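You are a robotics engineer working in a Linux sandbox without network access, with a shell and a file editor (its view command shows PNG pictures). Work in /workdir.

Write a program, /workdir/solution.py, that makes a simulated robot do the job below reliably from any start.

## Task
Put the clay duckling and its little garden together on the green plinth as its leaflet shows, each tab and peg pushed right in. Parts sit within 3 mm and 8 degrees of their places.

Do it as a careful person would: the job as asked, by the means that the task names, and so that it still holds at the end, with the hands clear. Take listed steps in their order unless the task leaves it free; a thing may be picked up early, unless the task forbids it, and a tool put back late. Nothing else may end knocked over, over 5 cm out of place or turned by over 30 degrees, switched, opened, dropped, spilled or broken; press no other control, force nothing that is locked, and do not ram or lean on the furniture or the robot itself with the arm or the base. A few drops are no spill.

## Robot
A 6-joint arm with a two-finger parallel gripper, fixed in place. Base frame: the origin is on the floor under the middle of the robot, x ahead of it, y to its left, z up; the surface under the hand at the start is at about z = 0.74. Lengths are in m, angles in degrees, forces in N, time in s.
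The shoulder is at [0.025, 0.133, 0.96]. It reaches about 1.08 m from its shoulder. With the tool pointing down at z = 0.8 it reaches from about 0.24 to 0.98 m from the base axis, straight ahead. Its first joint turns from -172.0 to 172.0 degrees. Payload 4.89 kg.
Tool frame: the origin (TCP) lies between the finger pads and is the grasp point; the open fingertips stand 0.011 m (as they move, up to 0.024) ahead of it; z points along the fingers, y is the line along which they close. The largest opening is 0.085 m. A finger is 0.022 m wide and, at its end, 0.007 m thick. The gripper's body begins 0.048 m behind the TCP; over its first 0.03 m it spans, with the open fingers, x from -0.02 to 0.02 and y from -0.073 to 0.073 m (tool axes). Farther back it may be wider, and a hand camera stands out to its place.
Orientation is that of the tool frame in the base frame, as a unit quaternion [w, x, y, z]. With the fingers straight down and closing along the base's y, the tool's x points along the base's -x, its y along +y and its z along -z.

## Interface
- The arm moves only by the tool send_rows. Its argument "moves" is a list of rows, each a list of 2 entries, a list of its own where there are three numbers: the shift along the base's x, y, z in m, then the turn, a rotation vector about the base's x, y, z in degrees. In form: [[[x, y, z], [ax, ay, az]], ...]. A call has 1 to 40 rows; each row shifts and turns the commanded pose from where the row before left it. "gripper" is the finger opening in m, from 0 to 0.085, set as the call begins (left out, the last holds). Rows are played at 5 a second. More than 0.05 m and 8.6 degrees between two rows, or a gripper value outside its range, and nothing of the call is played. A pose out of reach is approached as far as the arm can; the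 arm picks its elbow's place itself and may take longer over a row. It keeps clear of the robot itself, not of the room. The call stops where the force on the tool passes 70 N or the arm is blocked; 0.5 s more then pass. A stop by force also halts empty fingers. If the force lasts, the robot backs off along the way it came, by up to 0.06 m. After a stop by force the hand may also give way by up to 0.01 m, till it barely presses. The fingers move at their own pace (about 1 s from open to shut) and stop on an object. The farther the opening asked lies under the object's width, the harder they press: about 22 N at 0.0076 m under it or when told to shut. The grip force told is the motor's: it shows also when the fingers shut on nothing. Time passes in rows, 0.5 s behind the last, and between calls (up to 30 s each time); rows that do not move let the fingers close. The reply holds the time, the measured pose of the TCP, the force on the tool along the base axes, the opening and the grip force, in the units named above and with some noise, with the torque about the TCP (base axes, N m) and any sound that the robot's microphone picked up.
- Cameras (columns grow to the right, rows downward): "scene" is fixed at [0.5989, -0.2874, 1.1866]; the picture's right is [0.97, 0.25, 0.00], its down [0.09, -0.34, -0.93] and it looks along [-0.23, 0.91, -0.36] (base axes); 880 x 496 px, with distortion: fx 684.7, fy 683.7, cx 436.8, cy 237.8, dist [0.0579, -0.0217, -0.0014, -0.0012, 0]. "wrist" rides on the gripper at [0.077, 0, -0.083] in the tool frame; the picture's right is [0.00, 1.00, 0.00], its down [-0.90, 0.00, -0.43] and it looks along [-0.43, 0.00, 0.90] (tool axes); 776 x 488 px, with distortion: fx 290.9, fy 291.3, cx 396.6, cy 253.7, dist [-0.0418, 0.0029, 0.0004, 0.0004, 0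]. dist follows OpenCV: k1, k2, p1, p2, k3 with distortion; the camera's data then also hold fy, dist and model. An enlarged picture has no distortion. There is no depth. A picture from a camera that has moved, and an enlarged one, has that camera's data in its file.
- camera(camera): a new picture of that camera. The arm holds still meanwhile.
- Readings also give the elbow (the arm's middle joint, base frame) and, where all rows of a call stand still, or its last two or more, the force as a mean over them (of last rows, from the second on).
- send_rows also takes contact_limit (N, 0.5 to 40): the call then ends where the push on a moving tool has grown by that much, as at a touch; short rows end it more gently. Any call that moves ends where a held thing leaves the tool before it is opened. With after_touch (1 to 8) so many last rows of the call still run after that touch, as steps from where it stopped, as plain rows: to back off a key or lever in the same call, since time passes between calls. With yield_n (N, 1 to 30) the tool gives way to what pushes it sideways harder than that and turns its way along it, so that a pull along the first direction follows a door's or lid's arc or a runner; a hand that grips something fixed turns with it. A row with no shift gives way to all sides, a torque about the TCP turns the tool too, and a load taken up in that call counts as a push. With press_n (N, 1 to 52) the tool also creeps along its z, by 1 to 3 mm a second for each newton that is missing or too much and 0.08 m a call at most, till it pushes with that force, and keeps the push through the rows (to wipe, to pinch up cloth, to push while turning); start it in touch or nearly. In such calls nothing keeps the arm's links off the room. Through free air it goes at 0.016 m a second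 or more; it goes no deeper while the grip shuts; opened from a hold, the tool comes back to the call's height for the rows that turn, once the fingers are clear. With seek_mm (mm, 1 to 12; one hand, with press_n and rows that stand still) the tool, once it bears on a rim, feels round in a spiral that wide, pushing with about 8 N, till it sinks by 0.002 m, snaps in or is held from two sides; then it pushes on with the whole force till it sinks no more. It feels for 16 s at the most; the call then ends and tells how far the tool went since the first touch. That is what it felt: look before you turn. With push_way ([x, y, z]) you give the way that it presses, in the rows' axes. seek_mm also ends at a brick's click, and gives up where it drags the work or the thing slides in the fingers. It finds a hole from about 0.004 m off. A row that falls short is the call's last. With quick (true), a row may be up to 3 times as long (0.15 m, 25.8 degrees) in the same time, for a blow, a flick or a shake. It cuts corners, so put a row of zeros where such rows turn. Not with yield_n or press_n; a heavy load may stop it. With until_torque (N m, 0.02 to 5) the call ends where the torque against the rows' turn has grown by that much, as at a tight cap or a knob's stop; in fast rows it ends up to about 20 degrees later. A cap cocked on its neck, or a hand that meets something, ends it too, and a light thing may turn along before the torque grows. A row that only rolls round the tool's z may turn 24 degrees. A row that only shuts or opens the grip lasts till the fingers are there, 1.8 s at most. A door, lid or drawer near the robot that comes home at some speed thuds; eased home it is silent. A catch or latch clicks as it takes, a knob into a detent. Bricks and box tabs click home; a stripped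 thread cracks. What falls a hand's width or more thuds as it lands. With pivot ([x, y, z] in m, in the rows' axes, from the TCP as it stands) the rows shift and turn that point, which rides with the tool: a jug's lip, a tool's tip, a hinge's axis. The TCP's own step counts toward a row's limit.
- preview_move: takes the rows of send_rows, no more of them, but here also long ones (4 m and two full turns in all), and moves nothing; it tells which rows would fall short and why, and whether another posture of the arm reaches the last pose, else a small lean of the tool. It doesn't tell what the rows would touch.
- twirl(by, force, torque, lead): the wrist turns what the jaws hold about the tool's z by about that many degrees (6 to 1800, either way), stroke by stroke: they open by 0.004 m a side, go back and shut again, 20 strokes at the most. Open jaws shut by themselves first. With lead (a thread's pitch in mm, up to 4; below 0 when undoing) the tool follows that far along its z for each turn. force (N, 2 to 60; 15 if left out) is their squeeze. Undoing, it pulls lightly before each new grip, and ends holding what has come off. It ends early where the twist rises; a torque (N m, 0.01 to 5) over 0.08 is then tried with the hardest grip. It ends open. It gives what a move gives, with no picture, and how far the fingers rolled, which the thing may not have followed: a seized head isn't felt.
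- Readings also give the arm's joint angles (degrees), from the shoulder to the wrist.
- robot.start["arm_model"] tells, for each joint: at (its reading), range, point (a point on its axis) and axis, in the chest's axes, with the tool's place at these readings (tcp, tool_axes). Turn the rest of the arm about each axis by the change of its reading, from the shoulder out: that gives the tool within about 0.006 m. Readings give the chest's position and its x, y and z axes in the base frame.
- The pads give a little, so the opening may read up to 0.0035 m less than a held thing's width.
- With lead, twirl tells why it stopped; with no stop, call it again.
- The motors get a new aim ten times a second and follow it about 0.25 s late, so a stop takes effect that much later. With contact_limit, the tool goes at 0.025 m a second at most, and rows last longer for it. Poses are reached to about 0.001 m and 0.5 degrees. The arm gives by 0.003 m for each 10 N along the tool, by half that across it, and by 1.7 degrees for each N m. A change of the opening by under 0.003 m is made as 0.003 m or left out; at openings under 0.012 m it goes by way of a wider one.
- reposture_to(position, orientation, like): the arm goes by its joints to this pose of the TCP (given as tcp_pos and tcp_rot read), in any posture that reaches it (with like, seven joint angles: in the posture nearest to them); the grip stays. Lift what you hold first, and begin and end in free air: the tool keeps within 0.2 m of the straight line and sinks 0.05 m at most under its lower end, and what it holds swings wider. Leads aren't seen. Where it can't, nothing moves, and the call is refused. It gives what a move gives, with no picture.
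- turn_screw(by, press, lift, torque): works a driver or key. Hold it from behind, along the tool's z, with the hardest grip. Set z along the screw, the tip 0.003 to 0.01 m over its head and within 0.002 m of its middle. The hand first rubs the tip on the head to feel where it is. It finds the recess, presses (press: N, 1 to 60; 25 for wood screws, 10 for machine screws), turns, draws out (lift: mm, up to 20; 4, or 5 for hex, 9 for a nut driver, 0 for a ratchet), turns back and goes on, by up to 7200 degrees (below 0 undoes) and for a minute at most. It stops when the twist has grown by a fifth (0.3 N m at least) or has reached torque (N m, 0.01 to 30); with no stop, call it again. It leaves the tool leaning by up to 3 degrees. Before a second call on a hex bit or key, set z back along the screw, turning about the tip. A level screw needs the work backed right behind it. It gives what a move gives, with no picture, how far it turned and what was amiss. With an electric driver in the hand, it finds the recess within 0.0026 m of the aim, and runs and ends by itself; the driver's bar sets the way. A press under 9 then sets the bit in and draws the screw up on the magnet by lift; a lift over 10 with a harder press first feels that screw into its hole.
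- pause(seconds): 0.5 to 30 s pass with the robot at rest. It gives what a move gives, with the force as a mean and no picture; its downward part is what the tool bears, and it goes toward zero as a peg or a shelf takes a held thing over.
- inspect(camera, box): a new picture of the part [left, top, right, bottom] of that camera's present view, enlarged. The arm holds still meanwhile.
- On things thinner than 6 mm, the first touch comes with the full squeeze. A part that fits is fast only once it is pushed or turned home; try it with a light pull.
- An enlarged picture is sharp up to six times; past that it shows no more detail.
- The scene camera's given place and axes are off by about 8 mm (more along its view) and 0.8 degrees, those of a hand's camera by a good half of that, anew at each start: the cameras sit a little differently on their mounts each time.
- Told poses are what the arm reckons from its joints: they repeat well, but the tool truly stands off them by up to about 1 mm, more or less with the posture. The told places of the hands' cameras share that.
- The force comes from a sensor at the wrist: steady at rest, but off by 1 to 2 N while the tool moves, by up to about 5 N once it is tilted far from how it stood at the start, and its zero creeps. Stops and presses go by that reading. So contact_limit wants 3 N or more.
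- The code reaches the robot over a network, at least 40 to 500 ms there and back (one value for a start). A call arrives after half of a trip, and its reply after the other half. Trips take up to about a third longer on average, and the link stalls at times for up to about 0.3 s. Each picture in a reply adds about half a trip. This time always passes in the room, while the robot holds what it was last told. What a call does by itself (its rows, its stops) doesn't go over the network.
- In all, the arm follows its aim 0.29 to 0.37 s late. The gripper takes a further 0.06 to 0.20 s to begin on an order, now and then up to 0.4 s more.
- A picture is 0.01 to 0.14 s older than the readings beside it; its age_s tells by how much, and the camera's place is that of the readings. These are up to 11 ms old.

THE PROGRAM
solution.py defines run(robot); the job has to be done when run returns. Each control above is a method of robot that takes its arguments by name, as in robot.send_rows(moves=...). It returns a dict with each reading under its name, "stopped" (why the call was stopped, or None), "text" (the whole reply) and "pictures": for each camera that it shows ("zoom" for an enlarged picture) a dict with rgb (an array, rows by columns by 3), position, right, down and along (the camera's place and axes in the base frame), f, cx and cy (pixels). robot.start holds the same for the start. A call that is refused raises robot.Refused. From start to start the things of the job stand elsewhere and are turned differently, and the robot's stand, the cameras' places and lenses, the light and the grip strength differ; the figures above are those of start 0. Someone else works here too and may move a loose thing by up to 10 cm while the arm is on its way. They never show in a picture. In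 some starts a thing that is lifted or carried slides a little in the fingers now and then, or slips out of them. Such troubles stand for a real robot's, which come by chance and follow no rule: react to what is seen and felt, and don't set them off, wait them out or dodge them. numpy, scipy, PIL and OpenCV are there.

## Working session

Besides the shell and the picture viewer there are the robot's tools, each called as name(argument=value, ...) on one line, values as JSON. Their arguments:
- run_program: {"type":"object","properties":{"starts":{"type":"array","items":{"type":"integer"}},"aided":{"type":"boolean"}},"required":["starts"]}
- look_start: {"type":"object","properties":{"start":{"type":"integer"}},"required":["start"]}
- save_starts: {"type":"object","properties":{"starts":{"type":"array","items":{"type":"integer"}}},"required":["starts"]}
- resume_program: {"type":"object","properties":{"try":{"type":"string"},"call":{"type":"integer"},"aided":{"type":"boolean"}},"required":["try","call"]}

Start 0 reads:
t: 0.0
tcp_pos: [0.5705, 0.2743, 1.0722]
tcp_rot: [0.001, 0.0, 1.0, 0.0]
force: [0.0, 0.0, 0.0]
wrist_torque: [0.0, 0.0, 0.0]
opening: 0.0853
finger_force: 0.1
joint angles: [14.9, 10.4, 0.0, 89.0, 99.5, 90.1, 14.9]
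elbow: [0.1319, 0.0262, 1.3782]
chest position: [0.0, -0.0, 0.9599]
chest axes: [[1.0, 0.0, 0.0], [0.0, 1.0, 0.0], [0.0, 0.0, 1.0]]
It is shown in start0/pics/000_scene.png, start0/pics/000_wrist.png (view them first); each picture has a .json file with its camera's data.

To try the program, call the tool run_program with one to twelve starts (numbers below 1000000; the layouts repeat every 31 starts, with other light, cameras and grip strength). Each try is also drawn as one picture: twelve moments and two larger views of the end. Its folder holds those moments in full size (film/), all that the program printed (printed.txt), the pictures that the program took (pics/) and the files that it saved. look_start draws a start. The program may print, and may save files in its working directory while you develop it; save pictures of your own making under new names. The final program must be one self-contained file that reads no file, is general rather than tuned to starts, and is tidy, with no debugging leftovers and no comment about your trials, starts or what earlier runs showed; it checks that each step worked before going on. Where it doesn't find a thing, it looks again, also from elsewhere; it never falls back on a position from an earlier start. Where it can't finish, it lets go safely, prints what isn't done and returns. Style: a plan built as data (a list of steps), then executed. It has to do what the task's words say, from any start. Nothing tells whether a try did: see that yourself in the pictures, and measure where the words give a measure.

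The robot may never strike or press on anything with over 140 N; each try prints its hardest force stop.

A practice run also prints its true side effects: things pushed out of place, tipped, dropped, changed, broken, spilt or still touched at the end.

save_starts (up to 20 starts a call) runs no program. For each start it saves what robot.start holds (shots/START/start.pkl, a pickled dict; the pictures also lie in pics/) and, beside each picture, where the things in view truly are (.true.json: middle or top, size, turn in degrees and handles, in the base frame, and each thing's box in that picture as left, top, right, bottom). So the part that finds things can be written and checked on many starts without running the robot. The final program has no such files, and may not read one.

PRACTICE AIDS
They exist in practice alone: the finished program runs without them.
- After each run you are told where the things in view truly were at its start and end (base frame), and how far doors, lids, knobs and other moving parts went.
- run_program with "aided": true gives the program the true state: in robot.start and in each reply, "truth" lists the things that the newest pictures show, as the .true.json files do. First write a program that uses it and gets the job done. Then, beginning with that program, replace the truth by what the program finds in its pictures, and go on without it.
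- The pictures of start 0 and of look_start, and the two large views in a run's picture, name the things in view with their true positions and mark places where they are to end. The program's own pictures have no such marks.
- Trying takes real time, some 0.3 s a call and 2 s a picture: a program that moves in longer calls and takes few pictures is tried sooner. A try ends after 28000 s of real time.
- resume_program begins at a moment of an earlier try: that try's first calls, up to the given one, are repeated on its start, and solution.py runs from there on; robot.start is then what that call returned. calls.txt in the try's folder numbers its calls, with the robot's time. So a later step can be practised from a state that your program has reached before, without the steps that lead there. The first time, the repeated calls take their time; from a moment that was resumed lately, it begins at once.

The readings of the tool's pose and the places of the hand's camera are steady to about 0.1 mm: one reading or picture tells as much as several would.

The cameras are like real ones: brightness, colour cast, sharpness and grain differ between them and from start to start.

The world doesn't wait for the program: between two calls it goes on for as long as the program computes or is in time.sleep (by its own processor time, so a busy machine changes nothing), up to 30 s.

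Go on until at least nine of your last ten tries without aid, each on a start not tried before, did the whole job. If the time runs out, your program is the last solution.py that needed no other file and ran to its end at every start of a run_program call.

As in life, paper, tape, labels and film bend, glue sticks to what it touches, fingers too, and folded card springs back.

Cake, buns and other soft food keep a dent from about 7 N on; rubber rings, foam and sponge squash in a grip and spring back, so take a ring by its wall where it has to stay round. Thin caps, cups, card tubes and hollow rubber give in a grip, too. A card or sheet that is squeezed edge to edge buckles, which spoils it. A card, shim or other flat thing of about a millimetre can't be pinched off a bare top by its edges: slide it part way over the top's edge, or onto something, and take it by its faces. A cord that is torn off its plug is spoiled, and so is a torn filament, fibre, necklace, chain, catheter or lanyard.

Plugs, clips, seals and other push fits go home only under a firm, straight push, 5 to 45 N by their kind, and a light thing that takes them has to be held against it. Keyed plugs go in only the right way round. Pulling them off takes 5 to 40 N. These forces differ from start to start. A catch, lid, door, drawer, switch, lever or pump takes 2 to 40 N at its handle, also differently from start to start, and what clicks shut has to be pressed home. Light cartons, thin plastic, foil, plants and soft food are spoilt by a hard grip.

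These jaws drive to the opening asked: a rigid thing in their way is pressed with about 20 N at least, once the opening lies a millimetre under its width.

```bash
cd /workdir; ls -laR . | head -50; cat start0/pics/*.json; nproc; free -g; python3 -V; python3 -c "import numpy, scipy, cv2; print(numpy.__version__, scipy.__version__, cv2.__version__)"; pip list 2>/dev/null
```

```text
.:
total 16
drwxr-xr-x  4 agent agent 4096 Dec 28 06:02 .
drwxr-xr-x 22 root  root  4096 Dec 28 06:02 ..
drwxr-xr-x  2 agent agent 4096 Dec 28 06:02 pics
drwxr-xr-x  3 agent agent 4096 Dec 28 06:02 start0

./pics:
total 8
drwxr-xr-x 2 agent agent 4096 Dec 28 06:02 .
drwxr-xr-x 4 agent agent 4096 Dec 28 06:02 ..

./start0:
total 12
drwxr-xr-x 3 agent agent 4096 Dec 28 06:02 .
drwxr-xr-x 4 agent agent 4096 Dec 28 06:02 ..
drwxr-xr-x 2 agent agent 4096 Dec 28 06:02 pics

./start0/pics:
total 1092
drwxr-xr-x 2 agent agent   4096 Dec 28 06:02 .
drwxr-xr-x 3 agent agent   4096 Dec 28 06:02 ..
-rw-r--r-- 1 agent agent    276 Jan  1  1970 000_scene.json
-rw-r--r-- 1 agent agent 523758 Jan  1  1970 000_scene.png
-rw-r--r-- 1 agent agent    272 Jan  1  1970 000_wrist.json
-rw-r--r-- 1 agent agent 574760 Jan  1  1970 000_wrist.png
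{"position": [0.5989, -0.2874, 1.1866], "right": [0.9682, 0.2503, 0.0], "down": [0.0889, -0.3439, -0.9348], "along": [-0.234, 0.905, -0.3552], "f": 684.7, "cx": 436.8, "cy": 237.8, "fy": 683.7, "dist": [0.0579, -0.0217, -0.0014, -0.0012, 0], "model": "radial", "age_s": 0.118}{"position": [0.4938, 0.2738, 1.1556], "right": [-0.0014, 1.0, -0.0005], "down": [0.901, 0.0015, 0.4338], "along": [0.4338, 0.0002, -0.901], "f": 290.9, "cx": 396.6, "cy": 253.7, "fy": 291.3, "dist": [-0.0418, 0.0029, 0.0004, 0.0004, 0], "model": "radial", "age_s": 0.119}2
               total        used        free      shared  buff/cache   available
Mem:               3           0           3           0           0           3
Swap:              0           0           0
Python 3.13.15
2.3.5 1.16.1 4.12.0
```

View /workdir/start0/pics/000_scene.png

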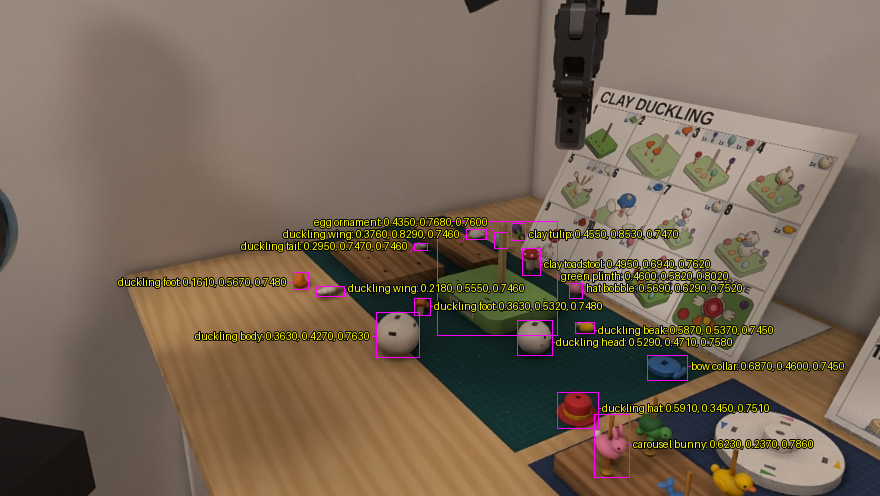

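View /workdir/start0/pics/000_wrist.png

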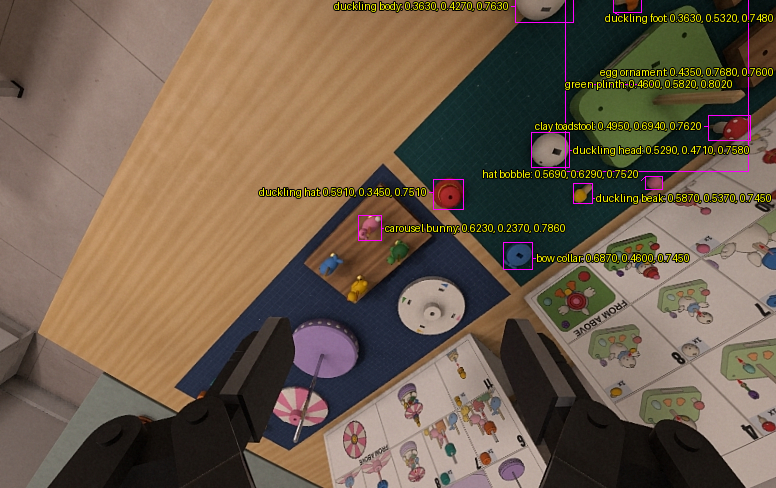

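save_starts(starts=[0,1,2,3,4,5,6,7,8,9,10,11,12,13,14,15])

```text
shots/0: start.pkl, pics/000_scene.true.json, pics/000_wrist.true.json
shots/1: start.pkl, pics/000_scene.true.json, pics/000_wrist.true.json
shots/2: start.pkl, pics/000_scene.true.json, pics/000_wrist.true.json
shots/3: start.pkl, pics/000_scene.true.json, pics/000_wrist.true.json
shots/4: start.pkl, pics/000_scene.true.json, pics/000_wrist.true.json
shots/5: start.pkl, pics/000_scene.true.json, pics/000_wrist.true.json
shots/6: start.pkl, pics/000_scene.true.json, pics/000_wrist.true.json
shots/7: start.pkl, pics/000_scene.true.json, pics/000_wrist.true.json
shots/8: start.pkl, pics/000_scene.true.json, pics/000_wrist.true.json
shots/9: start.pkl, pics/000_scene.true.json, pics/000_wrist.true.json
shots/10: start.pkl, pics/000_scene.true.json, pics/000_wrist.true.json
shots/11: start.pkl, pics/000_scene.true.json, pics/000_wrist.true.json
shots/12: start.pkl, pics/000_scene.true.json, pics/000_wrist.true.json
shots/13: start.pkl, pics/000_scene.true.json, pics/000_wrist.true.json
shots/14: start.pkl, pics/000_scene.true.json, pics/000_wrist.true.json
shots/15: start.pkl, pics/000_scene.true.json, pics/000_wrist.true.json
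```

look_start(start=1)

```text
t: 0.0
tcp_pos: [0.1111, -0.5346, 0.9991]
tcp_rot: [0.001, 0.0, 1.0, 0.0]
force: [0.0, 0.0, 0.0]
wrist_torque: [0.0, 0.0, 0.0]
opening: 0.0851
finger_force: 0.0
joint angles: [-99.0, 7.3, 0.0, 103.7, 111.0, 89.9, -99.0]
elbow: [0.0579, -0.0541, 1.382]
chest position: [0.0001, -0.0001, 0.9598]
chest axes: [[1.0, 0.0002, 0.0], [-0.0002, 1.0, 0.0], [0.0, 0.0, 1.0]]
pictures: runs/002_start1/pics/000_scene.png, runs/002_start1/pics/000_wrist.png
```

```bash
cd /workdir; ls shots/0 shots/0/pics; cat shots/0/pics/000_scene.true.json; echo; python3 -c "
import pickle
d=pickle.load(open('shots/0/start.pkl','rb'))
for k,v in d.items():
    if k=='pictures':
        for c,p in v.items(): print(c,{a:(b if a!='rgb' else b.shape) for a,b in p.items()})
    else: print(k,v)
"
```

```text
shots/0:
pics
start.pkl

shots/0/pics:
000_scene.json
000_scene.png
000_scene.true.json
000_wrist.json
000_wrist.png
000_wrist.true.json
{"time_s": 0.0, "things": [{"name": "green plinth", "centre": [0.46, 0.582, 0.802], "size": [0.154, 0.116, 0.123], "yaw": -44.0, "tilt": 0, "foot_top_z": [0.74, 0.863], "box": [437, 221, 557, 335]}, {"name": "duckling foot", "centre": [0.161, 0.567, 0.748], "size": [0.023, 0.026, 0.024], "yaw": 44.0, "tilt": 47, "foot_top_z": [0.728, 0.768], "box": [293, 272, 308, 289]}, {"name": "duckling foot", "centre": [0.363, 0.532, 0.748], "size": [0.023, 0.026, 0.024], "yaw": -175.0, "tilt": 44, "foot_top_z": [0.73, 0.765], "box": [414, 298, 430, 315]}, {"name": "clay toadstool", "centre": [0.495, 0.694, 0.762], "size": [0.027, 0.027, 0.045], "yaw": -17.0, "tilt": 1, "foot_top_z": [0.74, 0.785], "box": [522, 248, 540, 275]}, {"name": "clay tulip", "centre": [0.455, 0.853, 0.747], "size": [0.018, 0.018, 0.056], "yaw": -157.0, "tilt": 86, "foot_top_z":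 [0.735, 0.759], "box": [511, 223, 525, 240]}, {"name": "egg ornament", "centre": [0.435, 0.768, 0.76], "size": [0.022, 0.022, 0.04], "yaw": -144.0, "tilt": 0, "foot_top_z": [0.74, 0.78], "box": [494, 232, 507, 248]}, {"name": "duckling body", "centre": [0.363, 0.427, 0.763], "size": [0.053, 0.053, 0.046], "yaw": -88.0, "tilt": 0, "foot_top_z": [0.74, 0.786], "box": [376, 312, 419, 357]}, {"name": "duckling wing", "centre": [0.218, 0.555, 0.746], "size": [0.023, 0.013, 0.046], "yaw": -28.0, "tilt": 83, "foot_top_z": [0.733, 0.758], "box": [316, 286, 344, 296]}, {"name": "duckling wing", "centre": [0.376, 0.829, 0.746], "size": [0.023, 0.013, 0.046], "yaw": 129.0, "tilt": 83, "foot_top_z": [0.733, 0.758], "box": [466, 229, 486, 239]}, {"name": "duckling tail", "centre": [0.295, 0.747, 0.746], "size": [0.015, 0.015, 0.039], "yaw": 77.0, "tilt": 76, "foot_top_z": [0.734, 0.758], "box": [414, 243, 427, 250]}, {"name": "bow collar", "centre": [0.687, 0.46, 0.745], "size": [0.038, 0.043, 0.01], "yaw": 59.0, "tilt": 0, "foot_top_z": [0.74, 0.75], "box": [647, 355, 687, 380]}, {"name": "duckling head", "centre": [0.529, 0.471, 0.758], "size": [0.043, 0.041, 0.036], "yaw": 77.0, "tilt": 0, "foot_top_z": [0.74, 0.776], "box": [517, 320, 552, 355]}, {"name": "duckling beak", "centre": [0.587, 0.537, 0.745], "size": [0.019, 0.012, 0.031], "yaw": 45.0, "tilt": 77, "foot_top_z": [0.735, 0.755], "box": [575, 322, 594, 333]}, {"name": "duckling hat", "centre": [0.591, 0.345, 0.751], "size": [0.044, 0.044, 0.023], "yaw": -173.0, "tilt": 0, "foot_top_z": [0.74, 0.763], "box": [557, 392, 598, 428]}, {"name": "hat bobble", "centre": [0.569, 0.629, 0.752], "size": [0.017, 0.017, 0.024], "yaw": -154.0, "tilt": 0, "foot_top_z": [0.74, 0.764], "box": [569, 283, 582, 298]}, {"name": "carousel bunny",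 "centre": [0.623, 0.237, 0.786], "size": [0.037, 0.019, 0.073], "yaw": -45.0, "tilt": 0, "foot_top_z": [0.749, 0.822], "box": [594, 414, 629, 477]}]}
stopped None
text t: 0.0
tcp_pos: [0.5705, 0.2743, 1.0722]
tcp_rot: [0.001, 0.0, 1.0, 0.0]
force: [0.0, 0.0, 0.0]
wrist_torque: [0.0, 0.0, 0.0]
opening: 0.0853
finger_force: 0.1
joint angles: [14.9, 10.4, 0.0, 89.0, 99.5, 90.1, 14.9]
elbow: [0.1319, 0.0262, 1.3782]
chest position: [0.0, -0.0, 0.9599]
chest axes: [[1.0, 0.0, 0.0], [0.0, 1.0, 0.0], [0.0, 0.0, 1.0]]
t 0.0
tcp_pos [0.5705, 0.2743, 1.0722]
tcp_rot [0.001, 0.0, 1.0, 0.0]
force [0.0, 0.0, 0.0]
wrist_torque [0.0, 0.0, 0.0]
opening 0.0853
finger_force 0.1
joint angles [14.9, 10.4, 0.0, 89.0, 99.5, 90.1, 14.9]
elbow [0.1319, 0.0262, 1.3782]
chest position [0.0, -0.0, 0.9599]
chest axes [[1.0, 0.0, 0.0], [0.0, 1.0, 0.0], [0.0, 0.0, 1.0]]
scene {'position': array([ 0.5989, -0.2874,  1.1866]), 'right': array([0.9682, 0.2503, 0.    ]), 'down': array([ 0.0889, -0.3439, -0.9348]), 'along': array([-0.234 ,  0.905 , -0.3552]), 'f': 684.7, 'cx': 436.8, 'cy': 237.8, 'fy': 683.7, 'dist': array([ 0.0579, -0.0217, -0.0014, -0.0012,  0.    ]), 'model': 'radial', 'age_s': 0.118, 'rgb': (496, 880, 3)}
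wrist {'position': array([0.4938, 0.2738, 1.1556]), 'right': array([-1.4e-03,  1.0e+00, -5.0e-04]), 'down': array([0.901 , 0.0015, 0.4338]), 'along': array([ 4.338e-01,  2.000e-04, -9.010e-01]), 'f': 290.9, 'cx': 396.6, 'cy': 253.7, 'fy': 291.3, 'dist': array([-0.0418,  0.0029,  0.0004,  0.0004,  0.    ]), 'model': 'radial', 'age_s': 0.119, 'rgb': (488, 776, 3)}
arm_model {'at': [14.91, 10.39, 0.0, 88.99, 99.49, 90.08, 14.87], 'range': [[-170.0, 170.0], [-95.0, 112.0], [0.0, 0.0], [2.0, 164.0], [-66.0, 273.0], [-170.0, 170.0], [-175.0, 175.0]], 'point': [[0.06, 0.0, 0.0], [0.0245, 0.1334, 0.0], [0.0245, 0.1334, 0.0], [0.1323, 0.0265, 0.418], [0.506, 0.126, 0.3541], [0.4733, 0.2487, 0.3541], [0.5702, 0.2744, 0.2543]], 'axis': [[0.0, 0.0, 1.0], [-0.2574, 0.9663, 0.0], [0.0, 0.0, 0.0], [-0.2574, 0.9663, 0.0], [0.2574, -0.9663, 0.0], [-0.9663, -0.2574, -0.0019], [0.0022, -0.0008, -1.0]], 'slides': [False, False, False, False, False, False, False], 'tcp': [0.5705, 0.2743, 0.1123], 'tool_axes': [[-1.0, -0.0007, -0.0022], [-0.0007, 1.0, -0.0008], [0.0022, -0.0008, -1.0]]}
```

View /workdir/runs/002_start1/pics/000_scene.png

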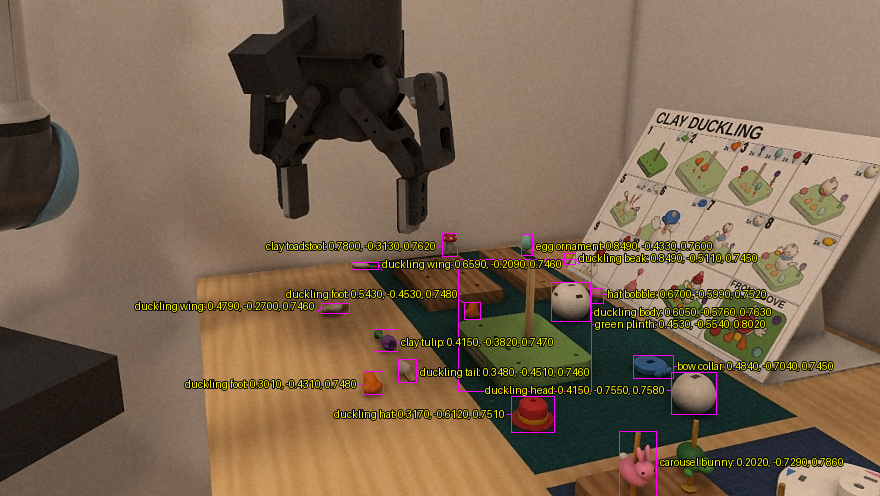

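View /workdir/runs/002_start1/pics/000_wrist.png

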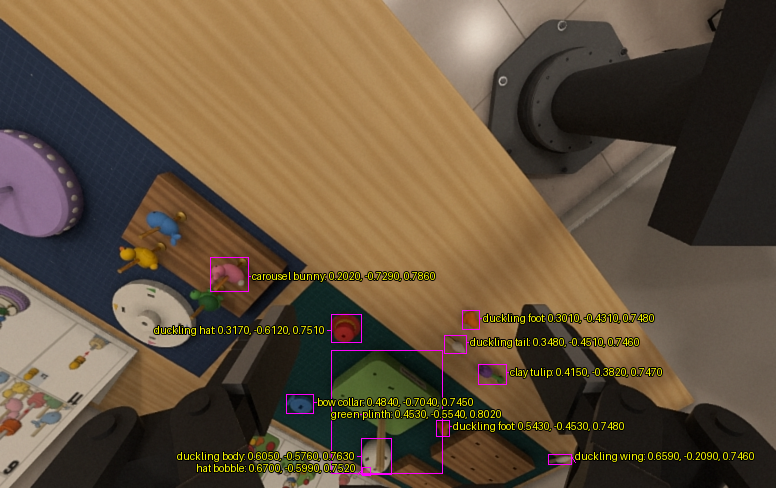

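```bash
cd /workdir; cat > /tmp/tab.py <<'E'
import json,pickle,sys,numpy as np
for s in range(16):
    d=pickle.load(open(f'shots/{s}/start.pkl','rb'))
    th={}
    for c in ('scene','wrist'):
        for t in json.load(open(f'shots/{s}/pics/000_{c}.true.json'))['things']:
            th[(t['name'],tuple(t['centre']))]=t
    print('== start',s,d['tcp_pos'],d['tcp_rot'],d['joint angles'],'scene',d['pictures']['scene']['position'],d['pictures']['scene']['f'],d['pictures']['wrist']['f'])
    for k,t in th.items():
        print('   %-18s'%t['name'],t['centre'],t['size'],t['yaw'],t['tilt'],{a:b for a,b in t.items() if a not in('name','centre','size','yaw','tilt','box','foot_top_z')})
E
python3 /tmp/tab.py | head -150
```

```text
== start 0 [0.5705, 0.2743, 1.0722] [0.001, 0.0, 1.0, 0.0] [14.9, 10.4, 0.0, 89.0, 99.5, 90.1, 14.9] scene [ 0.5989 -0.2874  1.1866] 684.7 290.9
   green plinth       [0.46, 0.582, 0.802] [0.154, 0.116, 0.123] -44.0 0 {}
   duckling foot      [0.161, 0.567, 0.748] [0.023, 0.026, 0.024] 44.0 47 {}
   duckling foot      [0.363, 0.532, 0.748] [0.023, 0.026, 0.024] -175.0 44 {}
   clay toadstool     [0.495, 0.694, 0.762] [0.027, 0.027, 0.045] -17.0 1 {}
   clay tulip         [0.455, 0.853, 0.747] [0.018, 0.018, 0.056] -157.0 86 {}
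   egg ornament       [0.435, 0.768, 0.76] [0.022, 0.022, 0.04] -144.0 0 {}
   duckling body      [0.363, 0.427, 0.763] [0.053, 0.053, 0.046] -88.0 0 {}
   duckling wing      [0.218, 0.555, 0.746] [0.023, 0.013, 0.046] -28.0 83 {}
   duckling wing      [0.376, 0.829, 0.746] [0.023, 0.013, 0.046] 129.0 83 {}
   duckling tail      [0.295, 0.747, 0.746] [0.015, 0.015, 0.039] 77.0 76 {}
   bow collar         [0.687, 0.46, 0.745] [0.038, 0.043, 0.01] 59.0 0 {}
   duckling head      [0.529, 0.471, 0.758] [0.043, 0.041, 0.036] 77.0 0 {}
   duckling beak      [0.587, 0.537, 0.745] [0.019, 0.012, 0.031] 45.0 77 {}
   duckling hat       [0.591, 0.345, 0.751] [0.044, 0.044, 0.023] -173.0 0 {}
   hat bobble         [0.569, 0.629, 0.752] [0.017, 0.017, 0.024] -154.0 0 {}
   carousel bunny     [0.623, 0.237, 0.786] [0.037, 0.019, 0.073] -45.0 0 {}
== start 1 [0.1111, -0.5346, 0.9991] [0.001, 0.0, 1.0, 0.0] [-99.0, 7.3, 0.0, 103.7, 111.0, 89.9, -99.0] scene [-0.2887 -0.7895  1.1192] 684.7 290.9
   green plinth       [0.453, -0.554, 0.802] [0.154, 0.116, 0.123] -136.0 0 {}
   duckling foot      [0.543, -0.453, 0.748] [0.023, 0.026, 0.024] -61.0 47 {}
   duckling foot      [0.301, -0.431, 0.748] [0.023, 0.026, 0.024] -35.0 44 {}
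   clay toadstool     [0.78, -0.313, 0.762] [0.027, 0.027, 0.045] -23.0 1 {}
   clay tulip         [0.415, -0.382, 0.747] [0.018, 0.018, 0.056] -38.0 86 {}
   egg ornament       [0.849, -0.433, 0.76] [0.022, 0.022, 0.04] 83.0 0 {}
   duckling body      [0.605, -0.576, 0.763] [0.053, 0.053, 0.046] 134.0 0 {}
   duckling wing      [0.659, -0.209, 0.746] [0.023, 0.013, 0.046] -144.0 83 {}
   duckling wing      [0.479, -0.27, 0.746] [0.023, 0.013, 0.046] -100.0 83 {}
   duckling tail      [0.348, -0.451, 0.746] [0.015, 0.015, 0.039] 142.0 76 {}
   bow collar         [0.484, -0.704, 0.745] [0.038, 0.043, 0.01] -36.0 0 {}
   duckling head      [0.415, -0.755, 0.758] [0.043, 0.041, 0.036] 147.0 0 {}
   duckling beak      [0.849, -0.511, 0.745] [0.019, 0.012, 0.031] 89.0 77 {}
   duckling hat       [0.317, -0.612, 0.751] [0.044, 0.044, 0.023] 149.0 0 {}
   hat bobble         [0.67, -0.599, 0.752] [0.017, 0.017, 0.024] 23.0 0 {}
   carousel bunny     [0.202, -0.729, 0.786] [0.037, 0.019, 0.073] -135.0 0 {}
== start 2 [0.3082, 0.3823, 0.9948] [0.0, -0.002, 1.0, -0.001] [39.9, -3.7, 0.0, 115.8, 112.0, 90.1, 39.7] scene [ 0.7287 -0.4998  1.2018] 684.7 290.9
   green plinth       [0.519, 0.617, 0.802] [0.154, 0.116, 0.123] -43.0 0 {}
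   duckling foot      [0.127, 0.668, 0.748] [0.023, 0.026, 0.024] -178.0 47 {}
   duckling foot      [0.405, 0.966, 0.748] [0.023, 0.026, 0.024] -73.0 47 {}
   clay toadstool     [0.302, 0.897, 0.762] [0.027, 0.027, 0.045] -176.0 1 {}
   clay tulip         [0.2, 0.527, 0.747] [0.018, 0.018, 0.056] 138.0 86 {}
   egg ornament       [0.37, 0.568, 0.76] [0.022, 0.022, 0.04] 13.0 0 {}
   duckling body      [0.644, 0.423, 0.763] [0.053, 0.053, 0.046] -30.0 0 {}
   duckling wing      [0.28, 0.839, 0.747] [0.023, 0.013, 0.046] 141.0 97 {}
   duckling wing      [0.224, 0.802, 0.746] [0.023, 0.013, 0.046] 125.0 83 {}
   duckling tail      [0.627, 0.527, 0.746] [0.015, 0.015, 0.039] -139.0 76 {}
   bow collar         [0.468, 0.467, 0.745] [0.038, 0.043, 0.01] 90.0 0 {}
   duckling head      [0.706, 0.554, 0.758] [0.043, 0.041, 0.036] -114.0 0 {}
   duckling beak      [0.296, 0.672, 0.745] [0.019, 0.012, 0.031] -9.0 77 {}
   duckling hat       [0.503, 0.391, 0.751] [0.044, 0.044, 0.023] 57.0 0 {}
   hat bobble         [0.471, 0.852, 0.752] [0.017, 0.017, 0.024] 14.0 0 {}
   slotted drying block [0.333, 0.744, 0.75] [0.18, 0.116, 0.02] -45.0 0 {}
== start 3 [0.4929, 0.3464, 0.9859] [0.0, -0.001, 1.0, 0.0] [24.6, 10.3, 0.0, 102.3, 112.5, 90.0, 24.6] scene [ 0.6378 -0.5127  1.3748] 684.7 290.9
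   green plinth       [0.45, 0.634, 0.802] [0.154, 0.116, 0.123] -45.0 0 {}
   duckling foot      [0.116, 0.72, 0.748] [0.023, 0.026, 0.024] -148.0 47 {}
   duckling foot      [0.207, 0.865, 0.748] [0.023, 0.026, 0.024] 82.0 44 {}
   clay toadstool     [0.168, 0.596, 0.762] [0.027, 0.027, 0.045] 68.0 1 {}
   clay tulip         [0.413, 0.738, 0.747] [0.018, 0.018, 0.056] -98.0 86 {}
   egg ornament       [0.547, 0.567, 0.76] [0.022, 0.022, 0.04] 53.0 0 {}
   duckling body      [0.572, 0.488, 0.763] [0.053, 0.053, 0.046] 44.0 0 {}
   duckling wing      [0.366, 0.48, 0.747] [0.023, 0.013, 0.046] -114.0 102 {}
   duckling wing      [0.23, 0.517, 0.746] [0.023, 0.013, 0.046] -152.0 83 {}
   duckling tail      [0.286, 0.598, 0.746] [0.015, 0.015, 0.039] 89.0 76 {}
   bow collar         [0.283, 0.436, 0.745] [0.038, 0.043, 0.01] -73.0 0 {}
   duckling head      [0.492, 0.461, 0.758] [0.043, 0.041, 0.036] -168.0 0 {}
   duckling beak      [0.361, 0.698, 0.745] [0.019, 0.012, 0.031] 142.0 77 {}
   duckling hat       [0.504, 0.73, 0.751] [0.044, 0.044, 0.023] -10.0 0 {}
   hat bobble         [0.314, 0.965, 0.752] [0.017, 0.017, 0.024] -26.0 0 {}
   carousel bunny     [0.623, 0.308, 0.786] [0.037, 0.019, 0.073] -45.0 0 {}
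== start 4 [0.2507, 0.5749, 1.0115] [0.0, 0.0, 1.0, 0.0] [58.9, 15.8, 0.0, 91.3, 107.1, 90.0, 58.9] scene [ 0.717  -0.2213  1.1918] 683.2 290.9
   green plinth       [0.521, 0.564, 0.802] [0.154, 0.116, 0.123] -45.0 0 {}
   duckling foot      [0.177, 0.707, 0.751] [0.023, 0.026, 0.024] 120.0 161 {}
   duckling foot      [0.224, 0.627, 0.748] [0.023, 0.026, 0.024] 18.0 44 {}
   clay toadstool     [0.426, 0.796, 0.762] [0.027, 0.027, 0.045] 32.0 1 {}
   clay tulip         [0.179, 0.744, 0.747] [0.018, 0.018, 0.056] 108.0 86 {}
   egg ornament       [0.506, 0.768, 0.76] [0.022, 0.022, 0.04] 3.0 0 {}
   duckling body      [0.628, 0.484, 0.763] [0.053, 0.053, 0.046] -93.0 0 {}
   duckling wing      [0.453, 0.877, 0.746] [0.023, 0.013, 0.046] -107.0 82 {}
   duckling wing      [0.262, 0.803, 0.746] [0.023, 0.013, 0.046] 136.0 83 {}
   duckling tail      [0.39, 0.468, 0.746] [0.015, 0.015, 0.039] -47.0 76 {}
   bow collar         [0.434, 0.438, 0.745] [0.038, 0.043, 0.01] -57.0 0 {}
   duckling head      [0.737, 0.44, 0.758] [0.043, 0.041, 0.036] 4.0 0 {}
   duckling beak      [0.471, 0.354, 0.745] [0.019, 0.012, 0.031] 146.0 77 {}
   duckling hat       [0.561, 0.306, 0.751] [0.044, 0.044, 0.023] 140.0 0 {}
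   hat bobble         [0.676, 0.547, 0.752] [0.017, 0.017, 0.024] 80.0 0 {}
   slotted drying block [0.334, 0.673, 0.75] [0.18, 0.116, 0.02] -45.0 0 {}
== start 5 [-0.0314, 0.3869, 0.9619] [0.0, 0.0, 1.0, 0.0] [83.6, -10.4, 0.0, 126.8, 116.4, 90.0, 83.6] scene [ 0.5999 -0.3449  1.2291] 684.7 290.9
   green plinth       [0.524, 0.571, 0.802] [0.154, 0.116, 0.123] -46.0 0 {}
   duckling foot      [0.328, 0.504, 0.748] [0.023, 0.026, 0.024] -137.0 47 {}
   duckling foot      [0.403, 0.567, 0.748] [0.023, 0.026, 0.024] 150.0 47 {}
   clay toadstool     [0.285, 0.548, 0.762] [0.027, 0.027, 0.045] -13.0 1 {}
   clay tulip         [0.551, 0.688, 0.747] [0.018, 0.018, 0.056] -162.0 86 {}
   egg ornament       [0.136, 0.671, 0.76] [0.022, 0.022, 0.04] 19.0 0 {}
   duckling body      [0.38, 0.438, 0.763] [0.053, 0.053, 0.046] 52.0 0 {}
   duckling wing      [0.123, 0.697, 0.747] [0.023, 0.013, 0.046] 118.0 97 {}
   duckling wing      [0.403, 0.916, 0.747] [0.023, 0.013, 0.046] 37.0 102 {}
   duckling tail      [0.563, 0.366, 0.746] [0.015, 0.015, 0.039] 37.0 76 {}
   bow collar         [0.489, 0.461, 0.745] [0.038, 0.043, 0.01] -108.0 0 {}
   duckling head      [0.701, 0.546, 0.758] [0.043, 0.041, 0.036] -78.0 0 {}
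   duckling beak      [0.215, 0.678, 0.745] [0.019, 0.012, 0.031] 39.0 77 {}
   duckling hat       [0.728, 0.401, 0.751] [0.044, 0.044, 0.023] -102.0 0 {}
   hat bobble         [0.66, 0.472, 0.752] [0.017, 0.017, 0.024] -164.0 0 {}
== start 6 [0.0195, 0.5596, 0.9915] [0.0, 0.0, 1.0, 0.0] [80.3, 10.9, 0.0, 100.6, 111.5, 90.0, 80.3] scene [ 0.3767 -0.2919  1.2784] 684.7 290.9
   green plinth       [0.471, 0.585, 0.802] [0.154, 0.116, 0.123] -68.0 0 {}
   duckling foot      [0.175, 0.773, 0.751] [0.023, 0.026, 0.024] 3.0 154 {}
   duckling foot      [0.283, 0.548, 0.748] [0.023, 0.026, 0.024] -100.0 47 {}
   clay toadstool     [0.315, 0.503, 0.762] [0.027, 0.027, 0.045] -138.0 1 {}
   clay tulip         [0.241, 0.482, 0.747] [0.018, 0.018, 0.056] -113.0 86 {}
   egg ornament       [0.357, 0.53, 0.76] [0.022, 0.022, 0.04] 82.0 0 {}
   duckling body      [0.392, 0.478, 0.763] [0.053, 0.053, 0.046] 145.0 0 {}
   duckling wing      [0.143, 0.498, 0.746] [0.023, 0.013, 0.046] -96.0 83 {}
   duckling wing      [0.347, 0.941, 0.746] [0.023, 0.013, 0.046] 32.0 83 {}
   duckling tail      [0.095, 0.612, 0.746] [0.015, 0.015, 0.039] 18.0 76 {}
   bow collar         [0.52, 0.365, 0.745] [0.038, 0.043, 0.01] 63.0 0 {}
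   duckling head      [0.607, 0.457, 0.758] [0.043, 0.041, 0.036] -142.0 0 {}
   duckling beak      [0.531, 0.462, 0.745] [0.019, 0.012, 0.031] -28.0 77 {}
   duckling hat       [0.31, 0.434, 0.751] [0.044, 0.044, 0.023] 135.0 0 {}
   hat bobble         [0.239, 0.823, 0.752] [0.017, 0.017, 0.024] -24.0 0 {}
   slotted drying block [0.263, 0.673, 0.75] [0.18, 0.116, 0.02] -45.0 0 {}
== start 7 [0.1711, 0.4238, 1.0627] [0.0, 0.0, 1.0, 0.001] [57.5, -9.2, 0.0, 110.2, 101.1, 89.9, 57.4] scene [ 0.6234 -0.317   1.152 ] 684.7 290.9
   green plinth       [0.562, 0.525, 0.802] [0.154, 0.116, 0.123] -44.0 0 {}
   duckling foot      [0.276, 0.532, 0.748] [0.023, 0.026, 0.024] -11.0 44 {}
   duckling foot      [0.529, 0.738, 0.748] [0.023, 0.026, 0.024] -55.0 45 {}
   clay toadstool     [0.572, 0.674, 0.762] [0.027, 0.027, 0.045] 58.0 1 {}
   clay tulip         [0.344, 0.807, 0.747] [0.018, 0.018, 0.056] 22.0 86 {}
   egg ornament       [0.441, 0.691, 0.754] [0.022, 0.022, 0.04] 21.0 122 {}
   duckling body      [0.657, 0.358, 0.763] [0.053, 0.053, 0.046] -149.0 0 {}
   duckling wing      [0.528, 0.866, 0.746] [0.023, 0.013, 0.046] -17.0 83 {}
   duckling wing      [0.439, 0.87, 0.746] [0.023, 0.013, 0.046] 176.0 83 {}
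   duckling tail      [0.17, 0.615, 0.746] [0.015, 0.015, 0.039] 108.0 76 {}
   bow collar         [0.482, 0.24, 0.745] [0.038, 0.043, 0.01] 10.0 0 {}
   duckling head      [0.458, 0.388, 0.758] [0.043, 0.041, 0.036] 158.0 0 {}
   duckling beak      [0.654, 0.618, 0.745] [0.019, 0.012, 0.031] -84.0 77 {}
   duckling hat       [0.711, 0.447, 0.751] [0.044, 0.044, 0.023] -33.0 0 {}
   hat bobble         [0.518, 0.447, 0.752] [0.017, 0.017, 0.024] 169.0 0 {}
   slotted drying block [0.369, 0.638, 0.75] [0.18, 0.116, 0.02] -45.0 0 {}
== start 8 [0.0416, 0.3857, 0.9629] [0.0, 0.0, 1.0, 0.0] [72.4, -12.3, 0.0, 128.1, 115.7, 90.0, 72.4] scene [ 1.0128 -0.5235  1.3296] 684.7 290.9
   green plinth       [0.676, 0.458, 0.802] [0.154, 0.116, 0.123] 46.0 0 {}
   duckling foot      [0.512, 0.553, 0.748] [0.023, 0.026, 0.024] 158.0 47 {}
   duckling foot      [0.538, 0.919, 0.748] [0.023, 0.026, 0.024] 118.0 44 {}
   clay toadstool     [0.3, 0.764, 0.762] [0.027, 0.027, 0.045] -162.0 1 {}
   clay tulip         [0.601, 0.683, 0.747] [0.018, 0.018, 0.056] 18.0 86 {}
   egg ornament       [0.709, 0.588, 0.76] [0.022, 0.022, 0.04] 38.0 0 {}
   duckling body      [0.417, 0.366, 0.763] [0.053, 0.053, 0.046] 123.0 0 {}
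   duckling wing      [0.425, 0.758, 0.746] [0.023, 0.013, 0.046] 42.0 83 {}
   duckling wing      [0.523, 0.395, 0.747] [0.023, 0.013, 0.046] 139.0 102 {}
   duckling tail      [0.336, 0.579, 0.747] [0.015, 0.015, 0.039] -148.0 82 {}
   bow collar         [0.823, 0.496, 0.745] [0.038, 0.043, 0.01] 59.0 0 {}
   duckling head      [0.625, 0.608, 0.758] [0.043, 0.041, 0.036] 57.0 0 {}
   duckling beak      [0.277, 0.684, 0.745] [0.019, 0.012, 0.031] -28.0 77 {}
   duckling hat       [0.765, 0.556, 0.751] [0.044, 0.044, 0.023] 158.0 0 {}
```

```bash
cd /workdir; cat > solution.py <<'E'
import numpy as np
def run(robot):
    for box in ([520,80,860,370],[570,85,730,200],[690,110,860,240],[530,150,700,270],[660,190,830,300],[520,200,680,320],[620,260,780,370],[280,210,600,370]):
        r=robot.inspect(camera='scene',box=box)
        print(r['text'])
        print({k:(v if k!='rgb' else v.shape) for k,v in r['pictures']['zoom'].items()})
E
```

```text
(no output)
```

run_program(starts=[0], aided=true)

```text
start 0: the program ran to its end; ended at 4 s after 8 calls; force stops 0; side effects: none; picture: runs/003_start0/film.png
truly, at the start (base frame, m): green plinth middle [0.46, 0.582, 0.802], turned -44.0 degrees; duckling foot middle [0.161, 0.567, 0.748], turned 44.0 degrees; duckling foot middle [0.363, 0.532, 0.748], turned -175.0 degrees; clay toadstool middle [0.495, 0.694, 0.762], turned -17.0 degrees; clay tulip middle [0.455, 0.853, 0.747], turned -157.0 degrees; egg ornament middle [0.435, 0.768, 0.76], turned -144.0 degrees; duckling body middle [0.363, 0.427, 0.763], turned -88.0 degrees; duckling wing middle [0.218, 0.555, 0.746], turned -28.0 degrees; duckling wing middle [0.376, 0.829, 0.746], turned 129.0 degrees; duckling tail middle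 [0.295, 0.747, 0.746], turned 77.0 degrees; bow collar middle [0.687, 0.46, 0.745], turned 59.0 degrees; duckling head middle [0.529, 0.471, 0.758], turned 77.0 degrees; duckling beak middle [0.587, 0.537, 0.745], turned 45.0 degrees; duckling hat middle [0.591, 0.345, 0.751], turned -173.0 degrees; hat bobble middle [0.569, 0.629, 0.752], turned -154.0 degrees; carousel bunny middle [0.623, 0.237, 0.786], turned -45.0 degrees
truly, at the end (base frame, m): green plinth middle [0.46, 0.582, 0.802], turned -44.0 degrees; duckling foot middle [0.161, 0.567, 0.748], turned 44.0 degrees; duckling foot middle [0.363, 0.532, 0.748], turned -175.0 degrees; clay toadstool middle [0.495, 0.694, 0.762], turned -17.0 degrees; clay tulip middle [0.455, 0.853, 0.747], turned -157.0 degrees; egg ornament middle [0.435, 0.768, 0.76], turned -144.0 degrees; duckling body middle [0.363, 0.427, 0.763], turned -88.0 degrees; duckling wing middle [0.218, 0.555, 0.746], turned -28.0 degrees; duckling wing middle [0.376, 0.829, 0.746], turned 129.0 degrees; duckling tail middle [0.295, 0.747, 0.746], turned 77.0 degrees; bow collar middle [0.687, 0.46, 0.745], turned 59.0 degrees; duckling head middle [0.529, 0.471, 0.758], turned 77.0 degrees; duckling beak middle [0.587, 0.537, 0.745], turned 45.0 degrees; duckling hat middle [0.591, 0.345, 0.751], turned -173.0 degrees; hat bobble middle [0.569, 0.629, 0.752], turned -154.0 degrees; carousel bunny middle [0.623, 0.237, 0.786], turned -45.0 degrees
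1.72 times; it has an f, cx and cy of its own
{'position': array([ 0.5989, -0.2874,  1.1866]), 'right': array([0.9682, 0.2503, 0.    ]), 'down': array([ 0.0889, -0.3439, -0.9348]), 'along': array([-0.234 ,  0.905 , -0.3552]), 'f': 1176.4, 'cx': 92.0, 'cy': 270.2, 'age_s': 0.118, 'rgb': (497, 880, 3)}
4.33 times; it has an f, cx and cy of its own
{'position': array([ 0.5989, -0.2874,  1.1866]), 'right': array([0.9682, 0.2503, 0.    ]), 'down': array([ 0.0889, -0.3439, -0.9348]), 'along': array([-0.234 ,  0.905 , -0.3552]), 'f': 2966.5, 'cx': -477.2, 'cy': 659.3, 'age_s': 0.112, 'rgb': (497, 880, 3)}
3.85 times; it has an f, cx and cy of its own
{'position': array([ 0.5989, -0.2874,  1.1866]), 'right': array([0.9682, 0.2503, 0.    ]), 'down': array([ 0.0889, -0.3439, -0.9348]), 'along': array([-0.234 ,  0.905 , -0.3552]), 'f': 2636.5, 'cx': -845.3, 'cy': 487.7, 'age_s': 0.119, 'rgb': (497, 880, 3)}
4.15 times; it has an f, cx and cy of its own
{'position': array([ 0.5989, -0.2874,  1.1866]), 'right': array([0.9682, 0.2503, 0.    ]), 'down': array([ 0.0889, -0.3439, -0.9348]), 'along': array([-0.234 ,  0.905 , -0.3552]), 'f': 2839.1, 'cx': -295.2, 'cy': 363.6, 'age_s': 0.096, 'rgb': (497, 880, 3)}
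4.54 times; it has an f, cx and cy of its own
{'position': array([ 0.5989, -0.2874,  1.1866]), 'right': array([0.9682, 0.2503, 0.    ]), 'down': array([ 0.0889, -0.3439, -0.9348]), 'along': array([-0.234 ,  0.905 , -0.3552]), 'f': 3108.2, 'cx': -944.0, 'cy': 215.6, 'age_s': 0.11, 'rgb': (497, 880, 3)}
4.14 times; it has an f, cx and cy of its own
{'position': array([ 0.5989, -0.2874,  1.1866]), 'right': array([0.9682, 0.2503, 0.    ]), 'down': array([ 0.0889, -0.3439, -0.9348]), 'along': array([-0.234 ,  0.905 , -0.3552]), 'f': 2837.2, 'cx': -233.4, 'cy': 156.5, 'age_s': 0.09, 'rgb': (497, 880, 3)}
4.54 times; it has an f, cx and cy of its own
{'position': array([ 0.5989, -0.2874,  1.1866]), 'right': array([0.9682, 0.2503, 0.    ]), 'down': array([ 0.0889, -0.3439, -0.9348]), 'along': array([-0.234 ,  0.905 , -0.3552]), 'f': 3105.8, 'cx': -743.6, 'cy': -100.7, 'age_s': 0.104, 'rgb': (497, 880, 3)}
2.76 times; it has an f, cx and cy of its own
{'position': array([ 0.5989, -0.2874,  1.1866]), 'right': array([0.9682, 0.2503, 0.    ]), 'down': array([ 0.0889, -0.3439, -0.9348]), 'along': array([-0.234 ,  0.905 , -0.3552]), 'f': 1888.9, 'cx': 430.7, 'cy': 104.6, 'age_s': 0.107, 'rgb': (497, 880, 3)}
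```

```bash
cd /workdir; ls -R runs/003_start0 | head -60; cat runs/003_start0/calls.txt
```

```text
runs/003_start0:
calls.txt
film
film.png
pics
printed.txt
solution.py

runs/003_start0/film:
00_0s.png
01_0s.png
02_0s.png
03_0s.png
04_0s.png
05_0s.png
06_4s.png
07_4s.png
08_4s.png
09_4s.png
10_4s.png
11_4s.png

runs/003_start0/pics:
000_scene.json
000_scene.png
000_wrist.json
000_wrist.png
001_zoom.json
001_zoom.png
002_zoom.json
002_zoom.png
003_zoom.json
003_zoom.png
004_zoom.json
004_zoom.png
005_zoom.json
005_zoom.png
006_zoom.json
006_zoom.png
007_zoom.json
007_zoom.png
008_zoom.json
008_zoom.png
1 0.2 s inspect
2 0.7 s inspect
3 1.2 s inspect
4 1.7 s inspect
5 2.2 s inspect
6 2.7 s inspect
7 3.1 s inspect
8 3.6 s inspect
```

View /workdir/runs/003_start0/film.png

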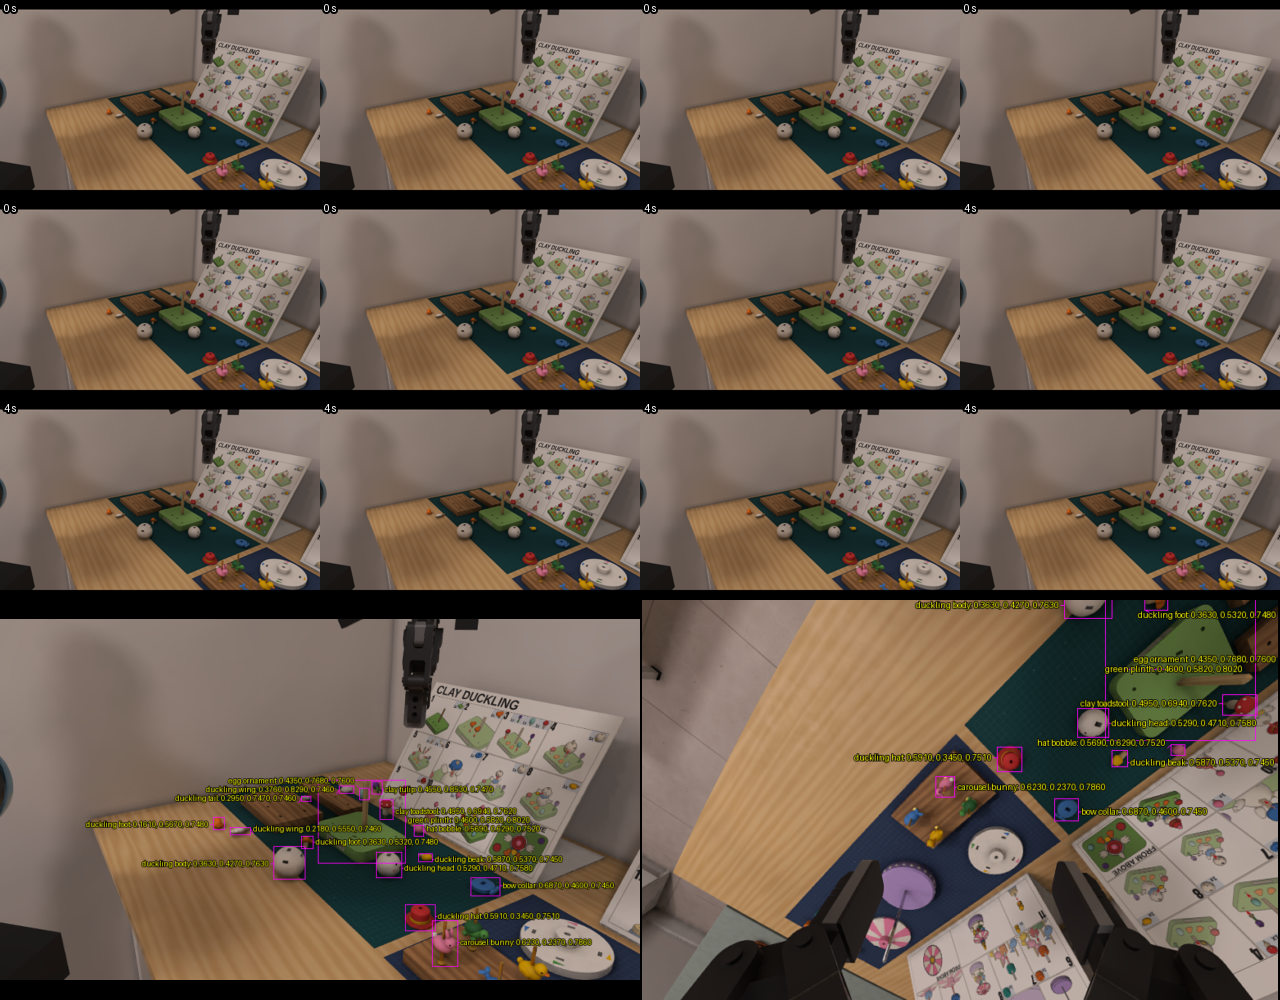

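View /workdir/runs/003_start0/pics/001_zoom.png

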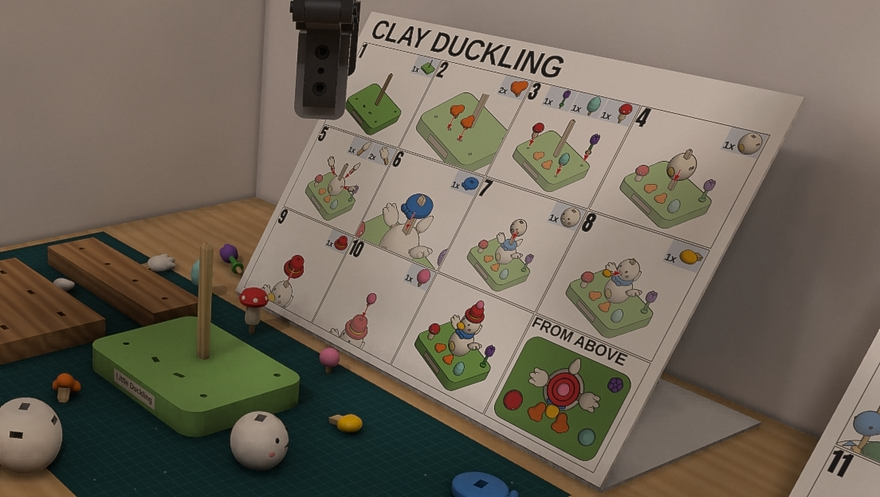

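View /workdir/runs/003_start0/pics/008_zoom.png

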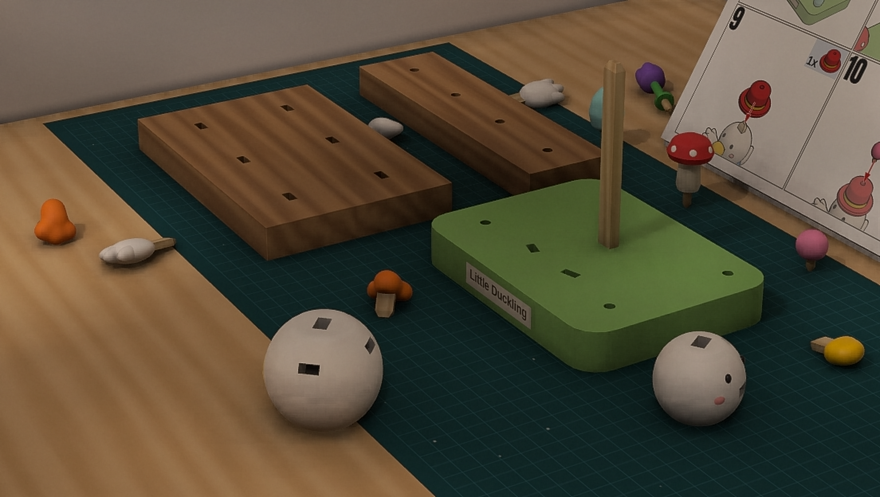

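```bash
mkdir -p /workdir/dev; cd /workdir; cat > dev/base0.py <<'E'
import numpy as np, pickle, time
from scipy.spatial.transform import Rotation as Rot
def q2R(q): return Rot.from_quat([q[1],q[2],q[3],q[0]]).as_matrix()
def unit(v): v=np.asarray(v,float); return v/np.linalg.norm(v)
CAM_P=np.array([0.077,0,-0.083]); 
class A:
    def __init__(s,robot):
        s.r=robot; s.last=robot.start
        s.p=np.array(robot.start['tcp_pos']); s.R=q2R(robot.start['tcp_rot'])
        w=robot.start['pictures'].get('wrist')
        s.Rc=np.array([[0,1,0],[-0.901,0,-0.4338],[-0.4338,0,0.901]]).T
    def go(s,p,R=None,step=0.04,ang=8,**k):
        R=s.R if R is None else R
        p=np.array(p,float)
        d=p-s.p; rv=Rot.from_matrix(R@s.R.T).as_rotvec(degrees=True)
        n=max(1,int(np.ceil(max(np.linalg.norm(d)/step,np.linalg.norm(rv)/ang))))
        rows=[[list(d/n),list(rv/n)]]*n
        while rows:
            s.last=s.r.send_rows(moves=rows[:40],**k); rows=rows[40:]
        s.p=p; s.R=R
        l=s.last
        print('go',np.round(p,4),'err',np.round((np.array(l['tcp_pos'])-p)*1000,1),np.round(Rot.from_matrix(q2R(l['tcp_rot'])@R.T).as_rotvec(degrees=True),2),l['stopped'],l['joint angles'],list(l.get('pictures',{})),l['t'])
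        return l
    def cam_pose(s,eye,target,down):
        z=unit(np.array(target)-eye); x=unit(np.cross(down,z)); y=np.cross(z,x)
        Rw=np.array([x,y,z]).T
        R=Rot.from_matrix(Rw@s.Rc.T).as_matrix()
        return np.array(eye)-R@CAM_P,R
E
cat dev/base0.py > solution.py; cat >> solution.py <<'E'
def run(robot):
    a=A(robot)
    print(robot.start['truth'])
    v=np.array([.7071,.7071,0]); u=np.array([.7071,-.7071,0])
    t=np.array([0.66,0.72,0.86])
    eye=t-v*0.26+np.array([0,0,0.16])
    p,R=a.cam_pose(eye,t,[0,0,1])
    print(p,R)
    l=a.go(p,R)
    print(l['text'], l.keys())
    r=robot.camera(camera='wrist'); print(r['text'], r.keys())
    for y in (60,180):
        for x in (200,330,460):
            robot.inspect(camera='wrist',box=[x,y,x+150,y+130])
E
```

```text
(no output)
```

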